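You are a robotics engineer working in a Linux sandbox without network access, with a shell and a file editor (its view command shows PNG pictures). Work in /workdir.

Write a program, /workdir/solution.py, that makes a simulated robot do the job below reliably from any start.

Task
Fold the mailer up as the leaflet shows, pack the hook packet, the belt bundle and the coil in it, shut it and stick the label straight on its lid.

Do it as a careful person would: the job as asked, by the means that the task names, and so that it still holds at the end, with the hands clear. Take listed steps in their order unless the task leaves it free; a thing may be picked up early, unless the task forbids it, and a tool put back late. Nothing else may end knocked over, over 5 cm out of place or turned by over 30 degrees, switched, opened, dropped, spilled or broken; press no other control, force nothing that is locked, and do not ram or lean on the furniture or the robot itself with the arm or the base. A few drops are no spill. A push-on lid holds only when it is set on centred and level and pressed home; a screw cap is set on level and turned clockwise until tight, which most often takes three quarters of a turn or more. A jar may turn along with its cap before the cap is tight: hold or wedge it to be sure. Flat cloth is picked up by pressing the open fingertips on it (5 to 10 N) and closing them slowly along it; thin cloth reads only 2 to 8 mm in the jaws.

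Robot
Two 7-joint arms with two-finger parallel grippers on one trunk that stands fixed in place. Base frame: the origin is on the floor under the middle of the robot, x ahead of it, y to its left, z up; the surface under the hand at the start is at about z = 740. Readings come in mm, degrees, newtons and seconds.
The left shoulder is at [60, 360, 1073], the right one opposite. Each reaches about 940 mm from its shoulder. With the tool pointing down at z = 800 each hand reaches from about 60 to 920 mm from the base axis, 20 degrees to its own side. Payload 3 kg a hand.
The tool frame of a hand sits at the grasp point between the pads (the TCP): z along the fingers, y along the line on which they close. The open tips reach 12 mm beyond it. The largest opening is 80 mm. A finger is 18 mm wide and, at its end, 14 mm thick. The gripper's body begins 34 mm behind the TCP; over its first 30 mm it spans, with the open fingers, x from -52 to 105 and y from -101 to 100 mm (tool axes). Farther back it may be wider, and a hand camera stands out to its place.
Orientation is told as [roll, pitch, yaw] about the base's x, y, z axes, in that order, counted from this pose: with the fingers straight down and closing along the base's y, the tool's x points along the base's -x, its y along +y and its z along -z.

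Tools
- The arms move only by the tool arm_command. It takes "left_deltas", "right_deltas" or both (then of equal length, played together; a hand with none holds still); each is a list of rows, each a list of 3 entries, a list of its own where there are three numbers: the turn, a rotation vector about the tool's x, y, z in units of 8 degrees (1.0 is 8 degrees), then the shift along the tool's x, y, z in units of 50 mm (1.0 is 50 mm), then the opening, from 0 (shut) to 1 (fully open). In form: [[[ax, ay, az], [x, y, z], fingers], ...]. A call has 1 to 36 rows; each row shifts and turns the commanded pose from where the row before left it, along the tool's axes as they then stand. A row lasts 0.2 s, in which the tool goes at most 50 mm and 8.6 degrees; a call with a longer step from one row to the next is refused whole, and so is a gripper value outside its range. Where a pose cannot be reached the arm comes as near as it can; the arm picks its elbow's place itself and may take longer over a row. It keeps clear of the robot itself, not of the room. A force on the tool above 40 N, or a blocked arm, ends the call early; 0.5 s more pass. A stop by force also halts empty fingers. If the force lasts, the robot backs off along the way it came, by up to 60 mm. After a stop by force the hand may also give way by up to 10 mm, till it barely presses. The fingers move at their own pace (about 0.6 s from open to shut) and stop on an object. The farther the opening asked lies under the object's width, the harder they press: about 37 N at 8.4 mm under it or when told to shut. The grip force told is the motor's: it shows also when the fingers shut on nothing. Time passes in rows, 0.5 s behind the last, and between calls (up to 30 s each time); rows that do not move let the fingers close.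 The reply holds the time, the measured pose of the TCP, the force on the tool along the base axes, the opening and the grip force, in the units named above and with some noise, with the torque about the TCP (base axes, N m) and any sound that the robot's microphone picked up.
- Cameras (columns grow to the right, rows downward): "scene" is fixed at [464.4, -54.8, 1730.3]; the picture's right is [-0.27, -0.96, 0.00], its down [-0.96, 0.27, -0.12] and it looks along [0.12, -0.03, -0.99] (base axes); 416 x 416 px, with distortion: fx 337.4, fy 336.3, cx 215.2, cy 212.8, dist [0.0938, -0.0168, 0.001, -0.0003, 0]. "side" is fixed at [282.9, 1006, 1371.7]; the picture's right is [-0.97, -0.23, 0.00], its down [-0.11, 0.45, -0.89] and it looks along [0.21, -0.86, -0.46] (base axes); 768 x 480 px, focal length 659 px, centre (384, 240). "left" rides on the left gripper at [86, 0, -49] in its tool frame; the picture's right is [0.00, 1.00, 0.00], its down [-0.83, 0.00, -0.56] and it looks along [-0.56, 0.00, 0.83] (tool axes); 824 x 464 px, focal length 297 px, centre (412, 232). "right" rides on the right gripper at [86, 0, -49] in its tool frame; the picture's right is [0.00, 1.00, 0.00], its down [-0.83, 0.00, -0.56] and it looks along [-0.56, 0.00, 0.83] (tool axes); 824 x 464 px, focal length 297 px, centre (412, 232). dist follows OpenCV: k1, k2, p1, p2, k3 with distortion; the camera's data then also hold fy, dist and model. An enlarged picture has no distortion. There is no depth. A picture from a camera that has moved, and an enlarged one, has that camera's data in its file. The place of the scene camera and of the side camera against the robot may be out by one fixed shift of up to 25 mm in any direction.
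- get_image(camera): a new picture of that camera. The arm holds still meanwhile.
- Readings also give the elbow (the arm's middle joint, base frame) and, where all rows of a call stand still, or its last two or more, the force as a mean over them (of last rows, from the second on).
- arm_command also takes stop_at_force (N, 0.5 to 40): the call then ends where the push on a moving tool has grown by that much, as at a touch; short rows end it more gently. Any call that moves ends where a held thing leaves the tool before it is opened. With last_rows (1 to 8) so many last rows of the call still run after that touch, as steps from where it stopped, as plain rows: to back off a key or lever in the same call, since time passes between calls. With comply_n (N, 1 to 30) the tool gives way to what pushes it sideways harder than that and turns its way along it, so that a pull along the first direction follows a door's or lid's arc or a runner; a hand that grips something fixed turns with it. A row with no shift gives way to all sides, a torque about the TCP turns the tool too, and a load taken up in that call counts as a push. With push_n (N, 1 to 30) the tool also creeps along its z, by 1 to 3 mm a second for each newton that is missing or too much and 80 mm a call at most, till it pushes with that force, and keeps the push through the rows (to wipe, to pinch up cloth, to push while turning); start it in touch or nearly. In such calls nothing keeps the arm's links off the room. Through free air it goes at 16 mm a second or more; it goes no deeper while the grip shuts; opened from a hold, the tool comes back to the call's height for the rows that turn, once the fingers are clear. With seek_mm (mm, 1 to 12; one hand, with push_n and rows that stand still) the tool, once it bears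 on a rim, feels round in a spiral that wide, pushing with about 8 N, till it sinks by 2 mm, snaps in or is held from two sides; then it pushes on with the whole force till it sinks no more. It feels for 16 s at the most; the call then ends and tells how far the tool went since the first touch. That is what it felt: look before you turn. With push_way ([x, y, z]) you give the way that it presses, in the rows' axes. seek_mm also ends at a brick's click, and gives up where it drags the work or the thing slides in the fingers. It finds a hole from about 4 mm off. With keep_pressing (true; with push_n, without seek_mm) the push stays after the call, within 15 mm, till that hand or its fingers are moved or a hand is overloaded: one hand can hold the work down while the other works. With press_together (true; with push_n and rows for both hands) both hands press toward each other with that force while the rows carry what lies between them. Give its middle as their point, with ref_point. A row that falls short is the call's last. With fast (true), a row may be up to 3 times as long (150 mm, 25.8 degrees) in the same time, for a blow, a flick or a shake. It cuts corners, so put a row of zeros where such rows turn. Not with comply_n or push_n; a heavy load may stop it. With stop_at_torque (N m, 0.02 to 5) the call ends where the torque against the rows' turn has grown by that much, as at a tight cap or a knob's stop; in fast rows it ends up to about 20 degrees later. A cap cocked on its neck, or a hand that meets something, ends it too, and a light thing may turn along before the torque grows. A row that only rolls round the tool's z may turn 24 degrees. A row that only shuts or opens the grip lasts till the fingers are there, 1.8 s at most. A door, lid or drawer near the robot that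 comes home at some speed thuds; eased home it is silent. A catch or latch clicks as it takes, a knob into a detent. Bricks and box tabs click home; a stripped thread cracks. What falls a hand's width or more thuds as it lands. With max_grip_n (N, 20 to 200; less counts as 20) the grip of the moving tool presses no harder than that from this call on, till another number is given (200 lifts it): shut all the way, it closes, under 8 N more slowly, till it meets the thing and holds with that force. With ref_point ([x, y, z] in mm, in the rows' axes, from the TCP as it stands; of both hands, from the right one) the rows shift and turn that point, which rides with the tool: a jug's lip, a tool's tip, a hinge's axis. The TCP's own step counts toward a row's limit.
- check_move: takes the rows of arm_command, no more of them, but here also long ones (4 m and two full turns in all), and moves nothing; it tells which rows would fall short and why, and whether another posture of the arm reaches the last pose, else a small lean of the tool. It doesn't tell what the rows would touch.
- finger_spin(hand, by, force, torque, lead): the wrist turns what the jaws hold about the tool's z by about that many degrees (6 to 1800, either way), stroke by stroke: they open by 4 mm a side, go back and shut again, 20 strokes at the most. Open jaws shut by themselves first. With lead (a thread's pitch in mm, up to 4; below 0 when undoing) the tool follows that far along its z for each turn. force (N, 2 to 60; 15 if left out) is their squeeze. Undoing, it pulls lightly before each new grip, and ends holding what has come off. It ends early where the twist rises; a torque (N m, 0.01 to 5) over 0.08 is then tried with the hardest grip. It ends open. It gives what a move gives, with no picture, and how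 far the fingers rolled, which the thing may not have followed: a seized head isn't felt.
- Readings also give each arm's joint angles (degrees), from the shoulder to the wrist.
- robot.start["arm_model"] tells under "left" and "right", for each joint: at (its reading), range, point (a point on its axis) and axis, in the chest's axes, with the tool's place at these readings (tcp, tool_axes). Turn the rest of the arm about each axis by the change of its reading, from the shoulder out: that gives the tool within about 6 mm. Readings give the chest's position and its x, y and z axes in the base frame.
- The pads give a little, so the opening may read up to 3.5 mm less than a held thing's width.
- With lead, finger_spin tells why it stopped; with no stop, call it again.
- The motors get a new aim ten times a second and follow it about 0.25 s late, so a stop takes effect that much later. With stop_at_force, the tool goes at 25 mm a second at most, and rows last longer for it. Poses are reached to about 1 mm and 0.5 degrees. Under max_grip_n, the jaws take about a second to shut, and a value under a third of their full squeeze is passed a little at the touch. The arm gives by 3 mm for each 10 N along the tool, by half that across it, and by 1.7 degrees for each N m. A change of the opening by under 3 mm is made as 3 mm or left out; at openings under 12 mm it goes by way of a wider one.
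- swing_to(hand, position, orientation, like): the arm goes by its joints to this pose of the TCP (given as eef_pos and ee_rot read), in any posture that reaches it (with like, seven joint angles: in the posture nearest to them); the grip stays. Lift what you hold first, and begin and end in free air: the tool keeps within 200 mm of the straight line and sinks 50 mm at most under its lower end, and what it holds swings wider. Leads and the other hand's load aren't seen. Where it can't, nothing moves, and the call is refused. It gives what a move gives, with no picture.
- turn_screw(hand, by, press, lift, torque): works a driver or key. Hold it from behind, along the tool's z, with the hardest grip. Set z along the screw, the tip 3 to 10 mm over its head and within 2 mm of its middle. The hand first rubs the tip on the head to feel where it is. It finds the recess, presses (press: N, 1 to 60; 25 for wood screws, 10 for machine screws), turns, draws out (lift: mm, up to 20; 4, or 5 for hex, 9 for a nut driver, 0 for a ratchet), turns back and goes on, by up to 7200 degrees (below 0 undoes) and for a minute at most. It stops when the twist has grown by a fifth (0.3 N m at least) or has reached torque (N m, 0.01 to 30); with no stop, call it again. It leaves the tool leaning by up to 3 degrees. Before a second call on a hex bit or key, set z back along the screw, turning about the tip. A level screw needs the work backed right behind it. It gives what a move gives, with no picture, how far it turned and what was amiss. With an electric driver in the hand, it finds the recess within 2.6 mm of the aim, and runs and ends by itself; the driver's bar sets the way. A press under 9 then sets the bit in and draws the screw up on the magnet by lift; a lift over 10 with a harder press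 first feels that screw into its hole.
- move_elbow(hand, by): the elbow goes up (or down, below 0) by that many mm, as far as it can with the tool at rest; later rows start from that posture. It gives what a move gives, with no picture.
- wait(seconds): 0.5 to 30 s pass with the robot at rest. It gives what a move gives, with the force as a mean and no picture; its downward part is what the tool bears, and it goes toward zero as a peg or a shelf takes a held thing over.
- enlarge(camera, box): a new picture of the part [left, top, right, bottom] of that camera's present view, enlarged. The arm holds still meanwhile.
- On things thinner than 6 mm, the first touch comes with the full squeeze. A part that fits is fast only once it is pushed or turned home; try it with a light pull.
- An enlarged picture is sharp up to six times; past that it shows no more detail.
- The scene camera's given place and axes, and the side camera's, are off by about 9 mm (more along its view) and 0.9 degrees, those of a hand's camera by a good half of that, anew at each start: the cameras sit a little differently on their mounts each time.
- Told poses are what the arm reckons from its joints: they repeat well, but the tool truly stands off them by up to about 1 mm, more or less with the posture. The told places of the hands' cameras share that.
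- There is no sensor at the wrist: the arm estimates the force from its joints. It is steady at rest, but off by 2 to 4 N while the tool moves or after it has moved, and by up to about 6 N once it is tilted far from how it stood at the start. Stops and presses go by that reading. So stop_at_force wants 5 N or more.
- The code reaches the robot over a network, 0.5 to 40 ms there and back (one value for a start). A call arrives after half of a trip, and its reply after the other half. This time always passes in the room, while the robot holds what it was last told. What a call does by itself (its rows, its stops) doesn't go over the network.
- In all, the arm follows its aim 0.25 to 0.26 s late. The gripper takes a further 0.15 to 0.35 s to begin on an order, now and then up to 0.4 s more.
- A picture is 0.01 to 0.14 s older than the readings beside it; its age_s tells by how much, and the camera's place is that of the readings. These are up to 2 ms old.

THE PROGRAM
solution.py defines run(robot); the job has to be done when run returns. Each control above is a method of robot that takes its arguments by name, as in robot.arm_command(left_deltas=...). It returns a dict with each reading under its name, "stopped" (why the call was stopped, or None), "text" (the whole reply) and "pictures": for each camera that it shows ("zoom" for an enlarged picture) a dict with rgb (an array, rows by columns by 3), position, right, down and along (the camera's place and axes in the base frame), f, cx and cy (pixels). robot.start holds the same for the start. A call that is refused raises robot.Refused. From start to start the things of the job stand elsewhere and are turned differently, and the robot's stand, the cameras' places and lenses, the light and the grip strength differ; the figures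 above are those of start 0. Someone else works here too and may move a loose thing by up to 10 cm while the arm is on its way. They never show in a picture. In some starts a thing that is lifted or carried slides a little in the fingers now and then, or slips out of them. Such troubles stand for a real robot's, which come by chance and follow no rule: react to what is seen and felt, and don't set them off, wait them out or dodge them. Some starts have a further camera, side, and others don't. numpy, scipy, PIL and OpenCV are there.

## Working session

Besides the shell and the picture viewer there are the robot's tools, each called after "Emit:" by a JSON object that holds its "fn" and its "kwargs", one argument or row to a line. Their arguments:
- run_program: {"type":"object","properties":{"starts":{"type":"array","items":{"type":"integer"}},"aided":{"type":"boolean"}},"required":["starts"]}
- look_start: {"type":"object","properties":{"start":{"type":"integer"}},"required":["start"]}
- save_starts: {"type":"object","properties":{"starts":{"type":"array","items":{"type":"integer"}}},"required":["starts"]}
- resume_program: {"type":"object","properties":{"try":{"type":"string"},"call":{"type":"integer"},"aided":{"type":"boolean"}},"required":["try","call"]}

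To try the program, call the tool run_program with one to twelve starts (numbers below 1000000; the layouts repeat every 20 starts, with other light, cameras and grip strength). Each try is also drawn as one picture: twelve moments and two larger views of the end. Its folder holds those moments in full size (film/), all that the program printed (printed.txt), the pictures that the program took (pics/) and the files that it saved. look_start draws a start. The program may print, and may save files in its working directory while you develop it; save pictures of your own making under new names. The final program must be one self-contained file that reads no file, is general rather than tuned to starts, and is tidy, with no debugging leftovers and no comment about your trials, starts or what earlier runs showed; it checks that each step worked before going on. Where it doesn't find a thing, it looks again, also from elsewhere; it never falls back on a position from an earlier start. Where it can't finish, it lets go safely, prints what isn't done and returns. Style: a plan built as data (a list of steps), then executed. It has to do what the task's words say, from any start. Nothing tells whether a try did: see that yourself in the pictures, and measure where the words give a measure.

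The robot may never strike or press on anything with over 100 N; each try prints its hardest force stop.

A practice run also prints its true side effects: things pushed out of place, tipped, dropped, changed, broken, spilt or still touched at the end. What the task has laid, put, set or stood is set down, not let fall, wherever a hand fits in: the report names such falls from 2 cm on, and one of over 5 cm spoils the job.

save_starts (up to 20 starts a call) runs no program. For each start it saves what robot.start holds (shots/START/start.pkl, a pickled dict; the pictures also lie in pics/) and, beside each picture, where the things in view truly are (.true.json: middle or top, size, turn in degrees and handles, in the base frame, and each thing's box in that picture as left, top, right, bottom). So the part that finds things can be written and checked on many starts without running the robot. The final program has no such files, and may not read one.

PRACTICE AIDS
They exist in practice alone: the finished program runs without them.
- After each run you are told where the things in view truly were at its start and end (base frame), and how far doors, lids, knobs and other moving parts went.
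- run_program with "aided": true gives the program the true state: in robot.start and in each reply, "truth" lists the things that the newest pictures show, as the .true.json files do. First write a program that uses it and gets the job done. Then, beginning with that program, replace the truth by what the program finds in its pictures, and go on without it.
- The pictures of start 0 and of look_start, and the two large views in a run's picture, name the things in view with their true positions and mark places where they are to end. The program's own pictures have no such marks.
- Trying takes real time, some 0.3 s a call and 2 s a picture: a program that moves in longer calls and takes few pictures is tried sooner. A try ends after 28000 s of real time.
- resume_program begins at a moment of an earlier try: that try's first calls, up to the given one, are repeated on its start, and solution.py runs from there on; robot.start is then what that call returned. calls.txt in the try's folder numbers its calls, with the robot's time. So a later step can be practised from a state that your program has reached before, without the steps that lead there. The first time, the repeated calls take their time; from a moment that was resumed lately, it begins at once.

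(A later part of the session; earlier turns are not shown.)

```bash
cd /workdir && cat src/a_motion.py src/b_model.py
```

```text
"""Folds a die-cut mailer, packs three things in it, shuts it and labels it."""
import re
from contextlib import suppress
from dataclasses import dataclass, field, replace
from functools import partial
from itertools import groupby, product
from typing import Callable

import cv2
import numpy as np
from scipy.optimize import least_squares
from scipy.spatial.transform import Rotation

LEFT, RIGHT = -1, 1
HANDS = {LEFT: "left", RIGHT: "right"}
UP = np.array([0.0, 0.0, 1.0])
TIP = 12.0           # the fingertips reach this far beyond the TCP
OPEN = 80.0          # largest opening
NEAR, FAR = -1, 1
CAMERA, CAMERA_AXIS = np.array([86.0, 0.0, -49.0]), np.array([-0.56, 0.0, 0.83])
TOOL_DOWN = np.diag([-1.0, 1.0, -1.0])
CAMERA_MIDDLE = {LEFT: 125.0, RIGHT: 235.0}   # middle of the wrist's range, as the heading of the hand's camera
ELBOW_UP = (10, -12, 0, 136, 15, 54, -45)     # joint angles of either arm as it looks at the work place
ELBOW_OUT = (-65, 65, 85, 135, -50, 88, -45)
ELBOW_IN = (70, 55, -80, 135, 45, 85, -45)
SHOULDERS = {side: np.array([60.0, -360.0 * side, 1073.0]) for side in HANDS}
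BENCH = 740.3
JOLT, SNAP, BLOCKED = "passed its limit", "left the tool", "was blocked"   # from the reasons for which a call is stopped


class Failed(Exception):
    """A step did not come off."""


# ---------------------------------------------------------------- geometry

def turn(vector):
    """The rotation matrix of a rotation vector in degrees."""
    return Rotation.from_rotvec(np.asarray(vector, float), degrees=True).as_matrix()


def turn_of(matrix):
    return Rotation.from_matrix(matrix).as_rotvec(degrees=True)


def about_x(angle):
    return turn([angle, 0, 0])


def about_y(angle):
    return turn([0, angle, 0])


def about_z(angle):
    return turn([0, 0, angle])


def ray(angle):
    return np.array([np.cos(np.radians(angle)), np.sin(np.radians(angle))])


def heading(vector):
    return np.degrees(np.arctan2(vector[1], vector[0]))


def wrap(angle, period=360.0):
    return (angle + period / 2) % period - period / 2


def norm(vector):
    return np.linalg.norm(vector, axis=-1)


def tool(camera, lean=0.0, toward=0.0):
    """Tool axes: fingers down, the camera standing out at one heading, the hand's top leaning toward another."""
    return turn([*(lean * ray(toward + 90)), 0]) @ about_z(camera + 180) @ TOOL_DOWN


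def split_tool(axes, side):
    """Tool axes as [lean about x, lean about y, camera heading], the heading within that wrist's range."""
    normal = np.cross(UP, -axes[:, 2])
    lean = normal / max(norm(normal), 1e-9) * np.degrees(np.arctan2(norm(normal), -axes[2, 2]))
    camera = heading((turn(lean).T @ axes)[:, 0])
    return np.array([*lean[:2], CAMERA_MIDDLE[side] + wrap(camera - CAMERA_MIDDLE[side])])


def join_tool(parts):
    return turn([*parts[:2], 0]) @ tool(parts[2])


@dataclass
class Way:
    """A waypoint of one hand: TCP, tool axes, opening in mm; what is None stays as it is."""
    point: np.ndarray = None
    axes: np.ndarray = None
    gap: float = None
    rows: int = 1

    def back(self, distance):
        """This waypoint drawn back along the fingers."""
        return replace(self, point=self.point - distance * self.axes[:, 2])


@dataclass
class Frame:
    """A place with axes of its own."""
    origin: np.ndarray
    axes: np.ndarray

    @property
    def yaw(self):
        return heading(self.axes[:, 0])

    def point(self, local):
        return np.asarray(local, float) @ self.axes.T + self.origin

    def local(self, point):
        return (np.asarray(point, float) - self.origin) @ self.axes

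    def moved(self, *shift):
        return Frame(self.point(shift), self.axes)

    def turned(self, rotation, pivot):
        """This frame after a rotation about a point, both told in its own axes."""
        return Frame(self.point(np.subtract(pivot, rotation @ pivot)), self.axes @ rotation)

    def way(self, local, axes, gap=None, at=(0, 0, TIP), rows=1):
        """The waypoint that brings the tool's point `at` to a place in this frame."""
        axes = self.axes @ axes
        return Way(self.point(local) - axes @ np.asarray(at, float), axes, gap, rows)

    def carrying(self, way, goal, rows=1):
        """Where a waypoint that rides with this frame comes when the frame moves to a goal."""
        return goal.way(self.local(way.point), self.axes.T @ way.axes, at=(0, 0, 0), rows=rows)


def level(x, y, yaw, height=0.0):
    """A level frame on or above the bench."""
    return Frame(np.array([x, y, BENCH + height]), about_z(yaw))


def cramp(side, way):
    """By how many mm the wrist would come nearer to its shoulder than the bent elbow likes."""
    x, y, z = (SHOULDERS[side] - way.point) @ way.axes
    return max(0.0, 228 - np.hypot(np.hypot(x, y) - 88, z + 207))


def uncramped(side, way):
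    """The waypoint with the hand's top leaning away from the shoulder as far as the arm needs."""
    if way.point is None or way.axes is None:
        return way
    outward = ray(heading(way.point - SHOULDERS[side]) + 90)
    ways = (replace(way, axes=turn([*(lean * outward), 0]) @ way.axes) for lean in range(40))
    return next((leaning for leaning in ways if not cramp(side, leaning)), way)


def lookout(frame, target, camera, tilt, distance):
    """The waypoint from which the hand's camera, tilted off the vertical toward a heading, looks at a target."""
    return frame.way(target, tool(camera, 34 - tilt, camera + 180), OPEN, at=CAMERA + distance * CAMERA_AXIS)


def finger_way(frame, finger, local, axes, gap, up=0.0, rows=1):
    """Places the inner face of the finger on the side -1 or 1 of the frame's second axis, `up` above its tip."""
    return frame.way(local, axes, gap, at=(0, finger * np.sign(axes[1, 1]) * gap / 2, TIP - up), rows=rows)


# ---------------------------------------------------------------- arms

def eased(length, top, gentle):
    """Shares of a stretch for its rows: short steps at both ends, none over `top`."""
    count = 1
    while True:
        rank = np.minimum(np.arange(count) + 1.4, np.arange(count)[::-1] + 1.0)
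        steps = np.minimum(top, gentle * rank ** 1.2)
        if steps.sum() >= length:
            return np.cumsum(steps) / steps.sum()
        count += 1


class Arms:
    """Moves the hands through waypoints given in the base frame."""

    def __init__(self, robot):
        self.robot = robot
        self.last = dict(robot.start)
        self.aim = {side: self.pose(side) for side in HANDS}
        self.gap = {side: min(OPEN, self.width(side)) for side in HANDS}
        self.clicks = 0

    def note(self, reply):
        self.last.update(reply)
        self.clicks += sum(line.count("click") for line in reply["text"].splitlines() if line.startswith("heard"))
        return reply

    def read(self, side, name):
        return np.array(self.last[f"{HANDS[side]}_{name}"], float)

    def pose(self, side):
        axes = Rotation.from_euler("xyz", self.read(side, "ee_rot"), degrees=True).as_matrix()
        return self.read(side, "eef_pos"), axes @ TOOL_DOWN

    def tip(self, side):
        point, axes = self.pose(side)
        return point + TIP * axes[:, 2]

    def width(self, side):
        return float(self.read(side, "width"))

    def give(self, side):
        """How far the hand is pushed off its aim."""
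        return self.pose(side)[0] - self.aim[side][0]

    def miss(self, side):
        """How far the hand stands from its aim, in mm; a degree counts as a millimetre."""
        (point, axes), (aim, aim_axes) = self.pose(side), self.aim[side]
        return max(norm(point - aim), norm(turn_of(axes.T @ aim_axes)))

    def poses(self, paths):
        """The (TCP, axes, opening) of each row for each hand; the hands reach their n-th waypoints together."""
        now = {side: (*self.aim[side], self.gap[side]) for side in paths}
        rows = {side: [] for side in paths}
        for index in range(max(map(len, paths.values()))):
            legs, length, least = {}, 0.0, 1
            for side, path in paths.items():
                way = path[index] if index < len(path) else Way()
                point, axes, gap = now[side]
                now[side] = tuple(old if new is None else new
                                  for old, new in zip(now[side], (way.point, way.axes, way.gap)))
                parts = split_tool(axes, side)
                change = split_tool(now[side][1], side) - parts
                legs[side] = (point, now[side][0] - point, parts, change)
                length = max(length, norm(legs[side][1]), 5.6 * np.hypot(norm(change[:2]), change[2]))
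                least = max(least, way.rows)
            shares = eased(length, 40.0, 12.0)
            if len(shares) < least:
                shares = np.arange(1, least + 1) / least
            for side, (point, shift, parts, change) in legs.items():
                rows[side] += [(point + k * shift, join_tool(parts + k * change), now[side][2]) for k in shares]
        return rows

    def play(self, rows, **options):
        """Sends rows of poses in one call; gives the reason if it was stopped."""
        for side, poses in rows.items():
            options[f"{HANDS[side]}_deltas"] = deltas = []
            for point, axes, gap in poses:
                before, before_axes = self.aim[side]
                deltas.append([(turn_of(before_axes.T @ axes) / 8).tolist(),
                               (before_axes.T @ (point - before) / 50).tolist(), float(np.clip(gap / OPEN, 0, 1))])
                self.aim[side], self.gap[side] = (point, axes), gap
        stopped = self.note(self.robot.arm_command(**options))["stopped"]
        if stopped:
            self.aim = {side: self.pose(side) for side in HANDS}
        return stopped

    def send(self, paths, despite=(), **options):
        """Plays the paths, going on twice at most after stops of the given kinds; gives the reason if it ends early."""
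        rows, resumed = self.poses(paths), 0
        while count := max(map(len, rows.values())):
            resting = {side: [(*self.aim[side], self.gap[side])] * count for side in HANDS}
            stopped = self.play({side: poses[:36] for side, poses in rows.items()}, **options)
            if not stopped:
                rows = {side: poses[36:] for side, poses in rows.items()}
            elif resumed < 2 and any(kind in stopped for kind in despite):
                rows, done, resumed = {**resting, **rows}, int(re.search(r"row (\d+)", stopped)[1]), resumed + 1
                rejoin = self.poses({side: [Way(*poses[done - 1], rows=4)] for side, poses in rows.items()})
                rows = {side: rejoin[side] + poses[done:] for side, poses in rows.items()}
            else:
                return stopped
        return None

    def work(self, paths, despite=(JOLT,)):
        """A move that touches things on its way; card that snaps over may jolt the hand."""
        stopped = self.send(paths, despite)
        if stopped:
            raise Failed(stopped)

    def travel(self, paths):
        """A move that ends in free air, where the hands have to arrive."""
        self.work({side: [uncramped(side, way) for way in path] for side, path in paths.items()}, despite=())
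        goals = {side: Way(*self.aim[side]) for side in paths}
        for attempt in range(3):
            late = [side for side in paths if self.miss(side) > 1.8]
            if not late:
                return
            if attempt:
                self.aim.update({side: self.pose(side) for side in late})
            self.work({side: [goals[side], Way()] for side in late}, despite=())
        if any(self.miss(side) > 4 for side in paths):
            raise Failed("a hand did not get where it was sent")

    def swing(self, side, posture):
        """Goes to the hand's aim by the joints, in the posture nearest to the given one."""
        point, axes = self.aim[side]
        angles = Rotation.from_matrix(axes @ TOOL_DOWN).as_euler("xyz", degrees=True)
        with suppress(self.robot.Refused):
            self.note(self.robot.swing_to(hand=HANDS[side], position=point.tolist(),
                                          orientation=angles.tolist(), like=list(posture)))

    def visit(self, ways):
        """Goes to waypoints high over the bench; an arm that has wound itself up swings there anew."""
        ways = {side: uncramped(side, way) for side, way in ways.items()}
        self.send({side: [way, Way()] for side, way in ways.items()})
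        for side, way in ways.items():
            if norm(self.pose(side)[0] - way.point) > 15:
                self.aim[side] = (way.point, way.axes)
                self.swing(side, ELBOW_UP)
                self.aim[side] = self.pose(side)

    def bear_down(self, side, give=5.5):
        """Lowers a hand until its arm gives by so many mm, at about 3 N each; returns the pose in which it rests."""
        for _ in range(4):
            missing = give - self.give(side)[2]
            if missing < 1:
                break
            self.work({side: [Way(self.aim[side][0] - missing * UP, rows=4)]})
        return Way(self.aim[side][0] + give * UP, self.aim[side][1])

    def take(self, side, way):
        """Comes in along the fingers and shuts them on card."""
        self.travel({side: [way.back(80), way]})
        self.work({side: [Way(gap=20, rows=3), Way(gap=0, rows=5)]})
        self.check_grip(side)

    def check_grip(self, side):
        if self.width(side) < 1.2:
            raise Failed("there is no card in the fingers")

    def leave(self, side, gap=30, distance=70):
        """Opens the fingers and draws them back."""
        self.work({side: [Way(gap=gap, rows=4)]})
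        self.travel({side: [Way(*self.aim[side]).back(distance)]})

    def wait(self, seconds):
        self.note(self.robot.wait(seconds=seconds))

    def picture(self, camera, box=None):
        if box is None:
            return self.note(self.robot.get_image(camera=camera))["pictures"][camera]
        return self.note(self.robot.enlarge(camera=camera, box=[int(v) for v in box]))["pictures"]["zoom"]


# ---------------------------------------------------------------- the mailer

CARD = 3.0
BOX_HEIGHT = 72.0


def both_halves(points):
    """The outline that is made of these points and their mirror images across the middle line."""
    return points + [(-u, v) for u, v in points[::-1]]


def panels():
    """Each panel of the flat blank as (parent, heading away from its crease, the crease's distance, outline).

    The mailer's frame has its origin under the middle of the base, u to the right and v toward the lid."""
    corner = [(67 + 20 * np.cos(a), 271 + 20 * np.sin(a)) for a in np.radians([0, 22, 45, 68, 90])]
    notch = [(11 * np.cos(a), -122 + 11 * np.sin(a)) for a in np.radians([0, 35, 70])]
    ear = [(100, 58), (149.5, 58), (149.5, 105), (125, 119), (100, 121)]
    table = {
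        "base": (None, 0, 0, both_halves([(103, -54), (103, 54)])),
        "front": ("base", -90, 54, both_halves([(100, -54), (100, -122)] + notch)),
        "back": ("base", 90, 54, both_halves([(100, 54), (100, 123)])),
        "lid": ("back", 90, 123, both_halves([(92, 123), (92, 228)])),
        "flap": ("lid", 90, 228, both_halves([(87, 228)] + corner)),
    }
    for side in HANDS:
        for name, parent, reach, outline in [
            ("wing", "lid", 92, [(92, 125.5), (113, 132), (135, 150), (151, 170.5), (151, 200.5), (92, 221.5)]),
            ("front ear", "front", 100, [(u, -v) for u, v in ear]),
            ("back ear", "back", 100, ear),
            ("outer", "base", 103, [(103, -55.5), (172, -55.5), (172, 55.5), (103, 55.5)]),
            ("top", ("outer", side), 172, [(172, -51), (179, -51), (179, 51), (172, 51)]),
            ("inner", ("top", side), 179, [(179, -51), (246.5, -48.5), (246.5, 48.5), (179, 51)]),
        ]:
            table[name, side] = (parent, 90 - 90 * side, reach, [(side * u, v) for u, v in outline])
    return table


PANELS = panels()


def folded(panel, folds):
    """Rotation and shift that take a panel's points from the flat blank to where these folds put them."""
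    parent, outward, reach, _ = PANELS[panel]
    if parent is None:
        return np.eye(3), np.zeros(3)
    rotation, shift = folded(parent, folds)
    crease = np.array([*(reach * ray(outward)), CARD / 2])
    own = turn([*(folds.get(panel, 0.0) * ray(outward - 90)), 0])
    return rotation @ own, rotation @ (crease - own @ crease) + shift


def panel_point(panel, flat, folds):
    """Where a point (u, v, height over the middle of the card) of a panel lies in the mailer's frame."""
    rotation, shift = folded(panel, folds)
    return (np.asarray(flat, float) + [0, 0, CARD / 2]) @ rotation.T + shift


def edgewise(inward, camera):
    """Tool axes that lie in a panel's plane, with the fingers and the camera at these headings."""
    x, z = np.array([*ray(camera), 0]), np.array([*ray(inward), 0])
    return np.column_stack([x, np.cross(z, x), z])


@dataclass(frozen=True)
class Pinch:
    """A hold on a panel: the fingertips' place and the headings of fingers and camera, all as in the flat blank."""
    panel: object
    spot: tuple
    inward: float
    camera: float

    def way(self, frame, folds, gap=0, rows=1):
        axes = folded(self.panel, folds)[0] @ edgewise(self.inward, self.camera)
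        return frame.way(panel_point(self.panel, [*self.spot, 0], folds), axes, gap, rows=rows)


@dataclass
class Mailer:
    """Where the mailer lies and how far each crease is folded, in degrees."""
    frame: Frame
    folds: dict = field(default_factory=dict)

    def angle(self, crease):
        return self.folds.get(crease, 0.0)

    def slab(self, panel):
        """The frame in which a panel has the coordinates that it had in the flat blank."""
        rotation, shift = folded(panel, self.folds)
        return Frame(self.frame.point(shift), self.frame.axes @ rotation)

    def slabs(self):
        return [self.slab(panel) for panel in PANELS]


def along_outline(outline, step):
    """Points spread along a closed outline, and its direction at each."""
    points, directions = [], []
    for start, end in zip(outline, np.roll(outline, -1, axis=0)):
        count = max(1, round(norm(end - start) / step))
        points += [start + (end - start) * (index + 0.5) / count for index in range(count)]
        directions += [(end - start) / norm(end - start)] * count
    return np.array(points), np.array(directions)


class Body:
    """Convex slabs of one thickness, with points along the rims of both faces of each."""

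    def __init__(self, outlines, thickness, step, dark_edges=False):
        self.thickness, self.dark_edges = thickness, dark_edges
        self.corners, rims, tangents, owners = [], [], [], []
        for index, outline in enumerate(outlines):
            outline = np.array(outline, float)
            points, directions = along_outline(outline, step)
            self.corners.append(np.array([(u, v, z) for z in (0, thickness) for u, v in outline]))
            for z in {0, thickness}:
                rims.append(np.insert(points, 2, z, axis=1))
                tangents.append(np.insert(directions, 2, 0, axis=1))
                owners += [index] * len(points)
        self.rim, self.tangent, self.owner = np.vstack(rims), np.vstack(tangents), np.array(owners)

    def rim_points(self, slabs, ahead=0.0):
        axes, origins = np.array([slab.axes for slab in slabs]), np.array([slab.origin for slab in slabs])
        return np.einsum("nij,nj->ni", axes[self.owner], self.rim + ahead * self.tangent) + origins[self.owner]


def rectangle(half_u, half_v):
    return both_halves([(half_u, -half_v), (half_u, half_v)])


def circle(radius):
    return [radius * ray(angle) for angle in range(0, 360, 12)]


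@dataclass(frozen=True)
class Item:
    """A thing to pack: its colour as shares of red, green and blue, its size, and its place across the mailer."""
    name: str
    colour: tuple
    length: float
    width: float
    place: float

    @property
    def round(self):
        return self.length == self.width

    @property
    def grip(self):
        """The height of the fingertips over the item's foot."""
        return 4.0 if self.round else 7.0

    @property
    def body(self):
        outline = circle(self.width / 2) if self.round else rectangle(self.length / 2, self.width / 2)
        return Body([outline], ITEM_HEIGHT, 3.0)


ITEM_HEIGHT = 16.0
ITEMS = [Item("belt bundle", (0.19, 0.50, 0.31), 54.0, 54.0, 46.5),
         Item("coil", (0.59, 0.30, 0.11), 52.0, 52.0, -46.5),
         Item("hook packet", (0.18, 0.31, 0.51), 70.0, 40.0, 0.0)]
CARD_COLOUR = (0.41, 0.333, 0.257)
BLANK = Body([outline for *_, outline in PANELS.values()], CARD, 6.0, dark_edges=True)
LABEL = Body([rectangle(30, 45)], 0.0, 3.0)
LABEL_HEIGHT = 75.0  # of the label on its feeder
FEEDER = np.array(both_halves([(30, -45), (60, -21), (60, 97)]), float)   # with the label, in the label's frame
```

```bash
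cd /workdir && dev/L 083_start25 15 45 220; echo -------; dev/L 083_start44 15 30 220
```

```text
== 15 shut the lid
310 778.6  L[-1,2,-1] w80.0 J[126,31,-118,136,46,67,-107] >462,-10,741 y-90 t0 
311 779.4  R[2,0,0] w79.7 J[-85,62,108,137,-49,70,-39] >462,-10,741 y-90 t0 
312 784.0 take:320/hold_side L[1,2,-1] w40.0 J[131,70,-64,144,110,28,-19] >462,-10,741 y-90 t0 
313 786.7 take:321/hold_side L[1,2,-1] w9.3 J[131,70,-64,144,110,28,-19] >462,-12,741 y-89 t0 
314 787.6 hold_side:1456/tuck_flap L[0,1,-1] w9.3 J[131,71,-64,144,112,28,-20] >462,-11,742 y-90 t0 
315 788.9 bear_down:315/hold_side L[0,1,15] w9.3 m7 J[131,71,-64,144,112,28,-20] >463,-10,741 y-90 t0 
316 791.9 tuck_flap:1520/shut_lid L[-1,0,15] w9.3 m6 J[130,70,-64,144,112,28,-20] R[2,0,2] w54.7 J[-14,67,67,68,-36,102,-43] >463,-10,742 y-90 t0 
317 798.0 tuck_flap:1521/shut_lid L[0,1,14] w9.3 m6 J[131,71,-64,144,112,28,-20] R[-3,-5,21] w34.2 m7 J[-30,62,74,103,-35,86,-32] >463,-10,741 y-90 t0 li=16 fl=115
318 800.5 leave:330/tuck_flap L[1,2,0] w40.3 m7 J[130,70,-64,144,111,28,-20] R[-2,-2,15] w33.6 m5 J[-30,62,74,103,-36,86,-32] >466,-11,743 y-88 t1 li=20 Li=93
319 801.9 leave:331/tuck_flap L[3,2,-1] w40.3 J[140,63,-70,151,102,26,-14] R[0,-1,10] w33.0 m3 J[-30,62,74,103,-36,85,-32] >464,-12,748 y-85 t7 li=26
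320 803.8 tuck_flap:1524/shut_lid L[-1,2,-1] w40.3 J[146,56,-122,163,50,66,-38] R[1,-1,10] w33.0 m3 J[-30,62,74,103,-36,85,-32] >464,-12,749 y-85 t8 Ri=97
321 809.3 tuck_flap:1526/shut_lid R[1,-2,1] w32.0 J[-29,32,68,145,-110,48,38] >482,-6,741 y-84 t0 ba=91 li=72 fl=78 Rt=82
322 811.5 tuck_flap:1527/shut_lid R[2,0,3] w78.4 J[-38,40,73,142,-74,44,3] >475,-8,741 y-86 t0 fl=67
323 814.2 shut_lid:1540 R[1,-1,6] w78.4 m18 J[-37,43,72,141,-70,45,-1] >474,-8,741 y-87 t0 li=80 stopped in row 12 (right hand): the force on the tool passed its limit at 41 N (the readings are from after the stop); the 
324 815.5 shut_lid:1540 L[-1,2,-1] w40.3 J[146,56,-122,163,50,66,-38] R[2,-2,7] w78.4 m18 J[-37,42,71,141,-69,45,-1] >474,-9,741 y-87 t0  stopped in row 4 (right hand): the force on the tool passed its limit at 46 N (the
325 816.8 shut_lid:1540 L[0,2,-1] w40.3 J[146,56,-122,163,50,66,-38] R[-1,-6,30] w78.1 m7 J[-36,44,70,140,-69,45,-2] >474,-10,741 y-87 t0 li=87 fl=36 Rw=89
326 827.4 wait:334/shut_lid R[0,-4,28] w78.1 J[-36,44,70,140,-69,45,-2] >474,-10,741 y-87 t0 fl=31
327 828.7 shut_lid:1542 R[2,-1,1] w78.4 m3 J[-49,42,87,141,-55,53,-11] >471,-11,741 y-88 t0 li=54 fl=50
328 829.6 shut_lid:1542 R[3,0,1] w78.4 m3 J[-49,42,87,141,-55,53,-11] >471,-11,741 y-88 t0 
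329 830.5 shut_lid:1542 R[2,-1,1] w78.4 J[-49,42,88,141,-56,53,-11] >471,-11,741 y-88 t0 
330 833.6 views:883/look L[-1,1,-1] w80.0 J[140,23,-129,138,37,60,-100] R[2,-1,2] w78.4 J[-86,60,109,137,-48,69,-40] >471,-11,741 y-88 t0 
LOOK True [0.65] 1.6s at [469.1, -12.0, -87.7] off [-1.9, -1.0, 0.3] tilt 0 | li 56/54 | true fr=91 ba=91 li=54 fl=50 Lw=96 Lfe=90 Lbe=90 Lo=90 Lt=86 Li=93 Rw=89 Rfe=90 Rbe=90 Ro=90 Rt=83 Ri=96
   J [[140, 23, -129, 138, 37, 60, -100], [-86, 60, 109, 137, -48, 69, -40]]
333 836.6  L[-1,1,-1] w80.0 J[127,31,-119,137,46,66,-107] >471,-11,741 y-88 t0 
334 837.3  R[1,-1,2] w78.4 J[-86,62,109,137,-49,70,-39] >471,-11,741 y-88 t0 
335 841.9 take:320/hold_side L[0,3,1] w40.0 J[130,70,-64,143,108,28,-16] >505,-17,741 y-98 t0 li=81 fl=69
336 844.6 take:321/hold_side L[0,2,0] w0.0 J[130,70,-64,143,108,28,-16] >510,-15,741 y-101 t0 li=73
!! Trouble at 'shut the lid': there is no card in the fingers
337 846.5 let_go:934 L[1,2,0] w30.1 J[130,70,-64,143,108,28,-16] >515,-22,741 y-102 t0 li=71
338 848.8 let_go:936 L[1,0,-1] w30.1 J[153,65,-100,154,67,40,4] >515,-22,741 y-102 t0 li=54 fl=63
339 852.8 views:883/look L[0,1,0] w80.0 J[138,21,-128,136,36,60,-100] R[1,0,2] w78.4 J[-84,62,108,135,-49,70,-39] >515,-22,741 y-102 t0 
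LOOK True [0.2, 0.68] 1.7s at [513.2, -22.7, -101.3] off [-1.8, -0.7, 0.7] tilt 0 |  | true fr=91 ba=91 li=54 fl=63 Lw=96 Lfe=90 Lbe=90 Lo=90 Lt=86 Li=93 Rw=89 Rfe=90 Rbe=90 Ro=90 Rt=83 Ri=96
   J [[138, 21, -128, 136, 36, 60, -100], [-84, 62, 108, 135, -49, 70, -39]]
342 855.8  L[0,1,-1] w80.0 J[125,30,-117,135,45,66,-107] >515,-22,741 y-102 t0 
343 856.5  R[1,0,1] w78.4 J[-84,61,108,135,-48,70,-40] >515,-22,741 y-102 t0 
344 860.6 take:320/hold_side L[0,1,2] w40.0 J[112,62,-62,133,118,25,-51] >545,-38,741 y-112 t0 li=80 fl=70
345 863.4 take:321/hold_side L[0,1,1] w0.0 J[112,62,-62,133,118,25,-51] >550,-37,741 y-115 t0 li=73
!! Trouble at 'shut the lid': there is no card in the fingers
346 865.3 let_go:934 L[1,2,1] w29.8 J[112,62,-62,133,118,25,-51] >553,-45,741 y-115 t0 
347 867.6 let_go:936 L[2,0,-2] w30.1 J[140,48,-97,147,73,29,-24] >553,-45,741 y-115 t0 li=54 fl=63
348 871.2 views:883/look L[-1,3,-1] w80.0 J[122,14,-110,128,32,58,-95] R[2,0,1] w78.4 J[-81,60,103,128,-49,71,-44] >553,-45,741 y-115 t0 
LOOK True [0.28, 0.7] 2.3s at [551.4, -45.5, -114.6] off [-1.6, -0.5, 0.4] tilt 0 |  | true fr=91 ba=91 li=54 fl=63 Lw=96 Lfe=90 Lbe=90 Lo=90 Lt=86 Li=93 Rw=89 Rfe=90 Rbe=90 Ro=90 Rt=83 Ri=96
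   J [[122, 14, -110, 128, 32, 58, -95], [-81, 60, 103, 128, -49, 71, -44]]
!! GAVE UP at shut the lid : the check does not hold
-------
== 15 shut the lid
319 791.0  L[1,-1,1] w79.6 J[127,31,-118,137,46,66,-107] >460,-11,741 y-90 t0 
320 791.9  R[0,-4,2] w79.9 J[-86,62,109,137,-49,70,-39] >460,-11,741 y-90 t0 
321 796.5 take:320/hold_side L[1,0,2] w39.6 J[130,70,-64,144,110,27,-20] >460,-11,741 y-90 t0 
322 799.3 take:321/hold_side L[1,0,2] w9.4 J[130,70,-64,144,111,28,-20] >460,-11,741 y-90 t0 Lt=83
323 800.2 hold_side:1456/tuck_flap L[1,-1,1] w9.4 J[130,70,-64,144,111,28,-21] >460,-11,742 y-90 t0 
324 801.6 bear_down:315/hold_side L[1,0,17] w9.4 m6 J[130,70,-64,144,112,28,-21] >460,-11,741 y-90 t0 
325 804.6 tuck_flap:1520/shut_lid L[1,-1,18] w9.4 m6 J[130,70,-64,144,112,27,-21] R[0,-2,-1] w55.1 J[-14,67,68,69,-37,102,-42] >460,-11,741 y-90 t0 
326 811.4 tuck_flap:1521/shut_lid L[1,0,18] w9.4 m6 J[130,70,-64,144,112,27,-21] R[-2,-2,7] w32.8 m4 J[-30,62,74,103,-36,86,-32] >460,-11,741 y-90 t0 li=4 fl=130
327 814.0 leave:330/tuck_flap L[1,0,1] w40.3 m6 J[130,70,-64,144,112,27,-21] >460,-11,741 y-90 t0 
328 815.3 leave:331/tuck_flap L[2,-2,-1] w40.3 J[140,62,-70,151,101,25,-14] >460,-11,741 y-90 t0 
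329 817.4 tuck_flap:1524/shut_lid L[1,0,0] w40.3 J[146,55,-122,163,50,66,-38] >460,-11,741 y-90 t0 
330 822.9 tuck_flap:1526/shut_lid R[1,-1,4] w33.5 J[-30,33,68,145,-110,48,37] >463,-12,741 y-90 t0 li=65 fl=127
331 825.1 tuck_flap:1527/shut_lid R[2,0,5] w78.5 J[-39,41,74,142,-75,44,3] >454,-13,741 y-92 t0 fl=106
332 828.0 shut_lid:1540 R[2,-1,5] w77.8 m3 J[-36,46,70,140,-70,46,-3] >454,-14,741 y-92 t0 li=91 fl=88
333 838.5 wait:334/shut_lid >454,-14,741 y-92 t0 
334 839.9 shut_lid:1542 R[-1,-2,0] w78.1 J[-49,43,88,141,-57,54,-10] >454,-14,741 y-92 t0 
335 843.0 views:883/look L[1,0,1] w79.9 J[140,22,-129,138,36,60,-100] R[0,-2,0] w78.1 J[-86,62,109,137,-49,70,-39] >454,-14,741 y-92 t0 
LOOK True [0.96] 1.7s at [454.0, -13.4, -91.9] off [0.0, 0.6, 0.1] tilt 0 | li 86/91 | true fr=89 ba=91 li=91 fl=88 Lw=95 Lfe=90 Lbe=90 Lo=90 Lt=83 Li=96 Rw=93 Rfe=90 Rbe=90 Ro=90 Rt=84 Ri=96
   J [[140, 22, -129, 138, 36, 60, -100], [-86, 62, 109, 137, -49, 70, -39]]
== 16 stick the label on
338 845.7  R[1,-2,0] w78.1 J[-86,62,109,137,-49,70,-39] >454,-14,741 y-92 t0 
339 847.6 stick_label:1614 L[2,-1,1] w79.9 J[126,28,-141,140,41,77,-126] >454,-14,741 y-92 t0 
340 852.2 views:883/peel_label L[9,6,1] w79.9 m3 J[126,28,-141,140,41,76,-126] R[-10,-8,1] w78.1 m203 >454,-14,741 y-92 t0  right hand : row 20 (row 20: the arm would meet the other arm; short by 26.0 mm and 6.0 degrees)
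!! Trouble at 'stick the label on': there is no label on the feeder
343 855.3 let_go:934 L[9,5,2] w79.9 J[126,28,-141,140,41,76,-126] R[-10,-7,0] w78.1 >454,-14,741 y-92 t0 
344 856.2 let_go:936 L[11,0,10] w79.9 m3 J[126,29,-141,140,41,76,-127] R[-10,-4,-9] w78.1 m14 >454,-14,741 y-92 t0  right hand : row 2 (row 2: the arm would meet the other arm; short by 12.0 mm and 0.0 degrees)
345 861.2 views:883/look L[1,-1,2] w79.9 m6 J[131,31,-121,138,45,66,-106] R[1,-2,0] w78.1 m8 J[-86,58,108,136,-46,69,-41] >454,-14,741 y-92 t0 
LOOK True [0.97] 1.5s at [454.2, -13.4, -92.1] off [0.2, 0.6, -0.1] tilt 0 |  | true fr=89 ba=91 li=91 fl=88 Lw=95 Lfe=90 Lbe=90 Lo=90 Lt=83 Li=96 Rw=93 Rfe=90 Rbe=90 Ro=90 Rt=84 Ri=96
   J [[131, 31, -121, 138, 45, 66, -106], [-86, 58, 108, 136, -46, 69, -41]]
```

```bash
cd /workdir && for r in runs/080_* runs/083_*; do n=$(basename $r); echo "## $n"; dev/L $n 15 22 400 | grep -E "tuck_flap:15[0-9][0-9]/shut_lid|leave:33[01]/tuck|shut_lid:15|^!!" | grep -v "w5[45]\.[0-9] J" | sed -E 's/J\[[^]]*\] ?//g; s/tuck_flap:|\/shut_lid|\/tuck_flap//g; s/\(the readings.*//' | head -8 | cut -c1-200; done
```

```text
## 080_start21
317 795.2 1515 L[-4,-1,16] w9.2 m6 R[-1,2,3] w38.0 m2 >462,-11,741 y-90 t0 li=5 fl=117
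320 800.7 1518 L[-2,-1,2] w40.3 >462,-11,742 y-90 t0 
321 806.3 1520 R[1,0,4] w38.3 >467,-11,741 y-90 t0 li=65 fl=111
322 808.4 1521 R[2,1,3] w77.5 >458,-12,741 y-92 t0 fl=106
323 811.4 shut_lid:1534 R[0,0,8] w77.5 m3 >458,-12,741 y-92 t0 li=92 fl=88
325 823.3 shut_lid:1536 R[-1,-1,1] w77.5 >458,-12,741 y-92 t0 
## 080_start22
321 793.2 1515 L[1,-3,16] w9.4 m6 R[0,1,8] w38.6 m2 >462,-11,741 y-90 t0 li=7 fl=118
324 798.8 1518 L[1,0,-2] w40.3 R[0,1,7] w38.5 m2 >461,-11,742 y-90 t0 
325 804.4 1520 R[1,1,3] w35.8 m14 >468,-11,741 y-90 t0 li=58 fl=110 stopped in row 25 (right hand): the force on the tool passed its limit at 47 N 
326 806.2 1520 L[1,0,-1] w40.3 R[1,1,3] w38.2 >470,-11,741 y-90 t0 li=67 fl=105
327 808.3 1521 R[1,0,3] w78.4 >462,-13,741 y-92 t0 
328 811.3 shut_lid:1534 R[-1,-1,9] w78.2 m3 >462,-13,741 y-92 t0 li=92 fl=88
330 823.1 shut_lid:1536 R[1,1,1] w78.4 >462,-13,741 y-92 t0 
## 080_start23
324 812.5 1515 L[1,-2,13] w9.3 m6 R[1,3,2] w38.1 m3 >461,-10,741 y-90 t0 li=7 fl=117
327 818.0 1518 L[1,1,0] w40.3 >461,-10,742 y-90 t0 
328 823.5 1520 R[0,0,7] w38.1 >475,-9,741 y-90 t0 ba=91 li=68 fl=94
329 825.6 1521 R[1,0,5] w78.6 >467,-10,741 y-92 t0 fl=66
330 828.6 shut_lid:1534 R[-3,-6,20] w78.1 m7 >467,-11,741 y-92 t0 li=87 fl=44
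332 840.5 shut_lid:1536 R[2,2,0] w78.4 >465,-11,741 y-93 t0 li=54 fl=51
## 080_start24
## 080_start31
330 821.6 1515 L[-2,1,19] w9.3 m6 R[-1,2,5] w37.9 m2 >460,49,741 y-90 t0 li=3 fl=117
333 828.0 1518 L[1,-1,1] w40.4 >460,49,741 y-90 t0 
334 833.6 1520 R[-2,2,4] w38.4 >463,48,741 y-90 t0 li=65 fl=115
335 835.8 1521 R[0,1,3] w77.8 >456,48,741 y-92 t0 fl=106
336 838.7 shut_lid:1534 R[-3,0,8] w77.5 m3 >455,48,741 y-92 t0 li=92 fl=88
338 850.6 shut_lid:1536 R[-1,1,1] w77.7 >455,48,741 y-92 t0 
## 080_start32
320 784.0 1515 L[-2,1,18] w9.3 m6 R[-2,0,5] w38.1 >460,-11,741 y-90 t0 li=4 fl=119
323 789.8 1518 L[0,0,0] w40.3 >460,-11,741 y-90 t0 
324 795.4 1520 R[1,2,4] w38.4 >464,-10,741 y-90 t0 li=65 fl=114
325 797.5 1521 R[3,1,4] w77.8 >457,-12,741 y-92 t0 fl=106
326 800.4 shut_lid:1534 R[-2,-2,8] w77.4 m3 >457,-12,741 y-92 t0 li=92 fl=88
328 812.3 shut_lid:1536 R[0,0,0] w77.8 >457,-12,741 y-92 t0 
## 080_start34
336 828.3 1515 L[0,0,13] w9.4 m6 R[3,1,6] w38.2 m2 >462,-11,741 y-90 t0 li=4 fl=118
339 833.8 1518 L[1,0,-2] w40.3 R[2,0,6] w38.0 >462,-11,741 y-89 t0 ba=91
340 839.4 1520 R[3,-2,1] w38.2 >468,-11,741 y-90 t0 li=66 fl=109
341 841.5 1521 R[6,0,4] w78.0 >460,-12,741 y-92 t0 fl=106
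342 844.4 shut_lid:1534 R[1,-3,10] w77.5 m3 >460,-12,741 y-92 t0 li=92 fl=88
344 856.3 shut_lid:1536 R[3,1,0] w77.7 >460,-12,741 y-92 t0 
## 080_start36
318 789.0 1515 L[1,1,12] w9.3 m6 R[0,-1,2] w39.0 m2 >466,-11,741 y-90 t0 li=3 fl=117
321 794.4 1518 L[2,2,-2] w40.3 >465,-11,741 y-90 t0 
322 799.9 1520 R[2,1,1] w35.2 m15 >474,-10,741 y-90 t0 li=58 fl=108 stopped in row 25 (right hand): the force on the tool passed its limit at 44 N 
323 801.3 1520 L[2,1,-1] w40.3 R[0,1,2] w38.4 >475,-10,741 y-90 t0 li=67 fl=105
324 803.4 1521 R[1,2,1] w77.9 >466,-11,741 y-93 t0 
325 806.3 shut_lid:1534 R[-3,-2,10] w77.4 m3 >466,-12,741 y-93 t0 li=92 fl=88
327 818.1 shut_lid:1536 R[0,1,-1] w77.8 >466,-12,741 y-93 t0 
## 083_start23
324 831.5 1521 L[0,-2,16] w9.3 m6 R[1,2,5] w33.0 m3 >460,-10,741 y-90 t0 li=4 fl=130
325 833.7 leave:330 L[1,0,-1] w40.3 m6 >460,-10,741 y-90 t0 
326 835.0 leave:331 L[1,-2,-1] w40.3 >460,-10,741 y-90 t0 
327 837.7 1524 L[-1,0,0] w40.3 >460,-10,741 y-90 t0 
328 843.2 1526 R[-1,-2,8] w33.0 >461,-11,741 y-90 t0 ba=91 li=64
329 845.9 1527 R[10,-1,27] w80.2 m12 >445,-10,741 y-90 t0 li=45 fl=86
330 846.8 shut_lid:1540 R[1,1,8] w78.7 m42 >442,-11,741 y-90 t0 li=41 fl=91 stopped in row 3 (right hand): the force on the tool passed its limit at 49 N 
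331 848.0 shut_lid:1540 L[2,-2,1] w40.3 R[3,2,6] w78.6 m43 >437,-9,741 y-90 t0 li=38 stopped in row 4 (right hand): the force on the tool passed its limit at 44 N 
## 083_start25
317 798.0 1521 L[0,1,14] w9.3 m6 R[-3,-5,21] w34.2 m7 >463,-10,741 y-90 t0 li=16 fl=115
318 800.5 leave:330 L[1,2,0] w40.3 m7 R[-2,-2,15] w33.6 m5 >466,-11,743 y-88 t1 li=20 Li=93
319 801.9 leave:331 L[3,2,-1] w40.3 R[0,-1,10] w33.0 m3 >464,-12,748 y-85 t7 li=26
320 803.8 1524 L[-1,2,-1] w40.3 R[1,-1,10] w33.0 m3 >464,-12,749 y-85 t8 Ri=97
321 809.3 1526 R[1,-2,1] w32.0 >482,-6,741 y-84 t0 ba=91 li=72 fl=78 Rt=82
322 811.5 1527 R[2,0,3] w78.4 >475,-8,741 y-86 t0 fl=67
323 814.2 shut_lid:1540 R[1,-1,6] w78.4 m18 >474,-8,741 y-87 t0 li=80 stopped in row 12 (right hand): the force on the tool passed its limit at 41 N 
324 815.5 shut_lid:1540 L[-1,2,-1] w40.3 R[2,-2,7] w78.4 m18 >474,-9,741 y-87 t0  stopped in row 4 (right hand): the force on the tool passed its limit at 46 N 
## 083_start26
322 823.1 1521 L[0,0,17] w9.3 m6 R[-1,1,8] w32.8 m3 >460,-10,741 y-90 t0 li=1 fl=129
323 825.7 leave:330 L[0,1,0] w40.3 m6 R[-1,1,7] w32.8 m3 >460,-10,741 y-90 t0 
324 827.0 leave:331 L[2,1,-1] w40.3 R[-1,1,7] w32.8 m2 >460,-10,741 y-90 t0 
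325 829.1 1524 L[1,0,0] w40.3 >460,-10,741 y-90 t0 
326 834.7 1526 R[0,-2,2] w32.8 >460,-11,741 y-90 t0 ba=91 li=64 fl=131
327 836.8 1527 R[2,-2,3] w78.6 >452,-12,741 y-92 t0 li=62 fl=107
328 839.8 shut_lid:1540 R[0,-2,6] w78.3 m3 >452,-12,741 y-92 t0 li=92 fl=88
330 851.7 shut_lid:1542 R[0,-1,0] w78.3 >452,-12,741 y-92 t0 
## 083_start30
404 989.0 1521 L[0,-2,18] w9.2 m6 R[-3,1,7] w32.4 m3 >460,-10,741 y-90 t0 li=3 fl=130
405 991.6 leave:330 L[-1,0,1] w40.2 m6 >460,-10,741 y-90 t0 
406 992.9 leave:331 L[-1,0,1] w40.2 >460,-10,741 y-90 t0 
407 995.0 1524 L[0,0,1] w40.2 >460,-10,741 y-90 t0 
408 1000.5 1526 R[-3,3,3] w32.9 >461,-11,741 y-90 t0 li=65
409 1002.6 1527 R[2,2,1] w78.2 m2 >452,-12,741 y-92 t0 fl=106
410 1005.5 shut_lid:1540 R[-1,-1,11] w78.2 m4 >452,-12,741 y-92 t0 li=92 fl=88
412 1017.4 shut_lid:1542 R[0,2,-1] w78.2 >452,-12,741 y-92 t0 
## 083_start37
333 832.4 1521 L[-2,0,17] w9.2 m6 R[-1,1,7] w32.3 m3 >463,-10,741 y-90 t0 li=4 fl=127
334 835.0 leave:330 L[-1,1,0] w40.1 m7 >463,-10,741 y-90 t0 
335 836.3 leave:331 L[-1,2,0] w40.1 >463,-10,741 y-90 t0 
336 838.2 1524 L[0,2,-1] w40.1 >463,-10,741 y-90 t0 
337 843.8 1526 R[-1,0,7] w32.6 >465,-11,741 y-90 t0 li=66 fl=124
338 845.9 1527 R[2,0,3] w78.2 >456,-13,741 y-93 t0 li=64 fl=106
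339 848.8 shut_lid:1540 R[0,0,8] w77.9 m3 >456,-14,741 y-93 t0 li=91 fl=88
341 860.7 shut_lid:1542 R[1,0,0] w77.9 >457,-14,741 y-93 t0 
## 083_start38
323 801.1 1521 R[0,-1,1] w33.3 m3 >464,-9,741 y-90 t0 li=-1 fl=124 stopped in row 28 (right hand): the held thing left the tool
!! Trouble at 'shut the lid': stopped in row 28 (right hand): the held thing left the tool
## 083_start39
320 806.0 1521 R[-2,1,2] w32.5 m3 >461,-11,742 y-90 t0 li=-1 fl=126 stopped in row 28 (right hand): the held thing left the tool
!! Trouble at 'shut the lid': stopped in row 28 (right hand): the held thing left the tool
## 083_start40
320 792.9 1521 L[3,-2,19] w9.2 m6 R[-3,-3,9] w32.6 m3 >461,-10,741 y-90 t0 li=6 fl=130 Rw=93
321 795.0 leave:330 L[2,0,2] w40.3 m6 R[-3,-3,8] w32.3 m2 >461,-10,741 y-90 t0 
322 796.3 leave:331 L[3,0,-1] w40.3 R[-3,-3,7] w32.3 m2 >461,-10,741 y-90 t0 
323 798.3 1524 L[2,-1,0] w40.3 R[-2,-2,8] w32.3 m2 >461,-10,741 y-90 t0 li=4
324 803.8 1526 R[-1,-2,3] w33.0 >463,-11,741 y-90 t0 ba=91 li=65 fl=127
325 805.9 1527 R[2,1,5] w77.9 >451,-11,741 y-92 t0 li=62 fl=76
326 808.8 shut_lid:1540 R[-3,-5,21] w77.2 m7 >450,-11,741 y-92 t0 li=86 fl=53
328 820.6 shut_lid:1542 R[-1,-1,1] w77.7 >449,-12,741 y-93 t0 li=54 fl=61
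## 083_start44
326 811.4 1521 L[1,0,18] w9.4 m6 R[-2,-2,7] w32.8 m4 >460,-11,741 y-90 t0 li=4 fl=130
327 814.0 leave:330 L[1,0,1] w40.3 m6 >460,-11,741 y-90 t0 
328 815.3 leave:331 L[2,-2,-1] w40.3 >460,-11,741 y-90 t0 
329 817.4 1524 L[1,0,0] w40.3 >460,-11,741 y-90 t0 
330 822.9 1526 R[1,-1,4] w33.5 >463,-12,741 y-90 t0 li=65 fl=127
331 825.1 1527 R[2,0,5] w78.5 >454,-13,741 y-92 t0 fl=106
332 828.0 shut_lid:1540 R[2,-1,5] w77.8 m3 >454,-14,741 y-92 t0 li=91 fl=88
334 839.9 shut_lid:1542 R[-1,-2,0] w78.1 >454,-14,741 y-92 t0 
## 083_start47
337 864.6 1521 L[0,-1,19] w9.3 m6 R[0,-2,8] w33.1 m2 >467,-11,741 y-90 t0 li=4 fl=130
338 867.2 leave:330 L[1,0,1] w40.4 m6 R[0,-2,7] w33.1 >467,-11,741 y-90 t0 Li=94
339 868.5 leave:331 L[0,-3,1] w40.4 R[0,-2,7] w33.1 >467,-11,741 y-90 t0 
340 871.2 1524 L[0,0,1] w40.4 R[0,-2,6] w33.0 >467,-11,741 y-90 t0 
341 876.7 1526 R[-2,0,6] w32.9 >459,-11,741 y-90 t0 ba=91 li=62 fl=137
342 879.0 1527 R[10,0,27] w80.2 m12 >447,-9,741 y-90 t0 li=42 fl=89
343 880.0 shut_lid:1540 R[-2,5,10] w79.5 m41 >443,-10,742 y-90 t0 li=38 fl=91 stopped in row 3 (right hand): the force on the tool passed its limit at 50 N 
344 881.2 shut_lid:1540 L[1,0,1] w40.4 R[1,-3,2] w77.1 m43 >439,-12,741 y-90 t0 fl=82 stopped in row 4 (right hand): the force on the tool passed its limit at 54 N 
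## 083_start48
357 896.9 1521 L[-1,-1,19] w9.2 m6 R[0,1,4] w32.2 m2 >460,-10,741 y-90 t0 li=3 fl=131
358 899.5 leave:330 L[1,0,1] w40.3 m7 >460,-10,741 y-90 t0 
359 900.8 leave:331 L[2,-2,1] w40.3 >460,-10,741 y-90 t0 
360 902.8 1524 L[-1,-1,0] w40.3 >460,-10,741 y-90 t0 
361 908.3 1526 R[-2,3,4] w32.6 >461,-11,741 y-90 t0 li=65
362 910.5 1527 R[1,2,4] w78.1 >453,-13,741 y-92 t0 li=63 fl=77
363 913.4 shut_lid:1540 R[-2,1,19] w77.3 m8 >452,-13,741 y-92 t0 li=86 fl=53
365 925.3 shut_lid:1542 R[0,1,0] w77.7 >450,-13,741 y-93 t0 li=54 fl=62
## 083_start53
```

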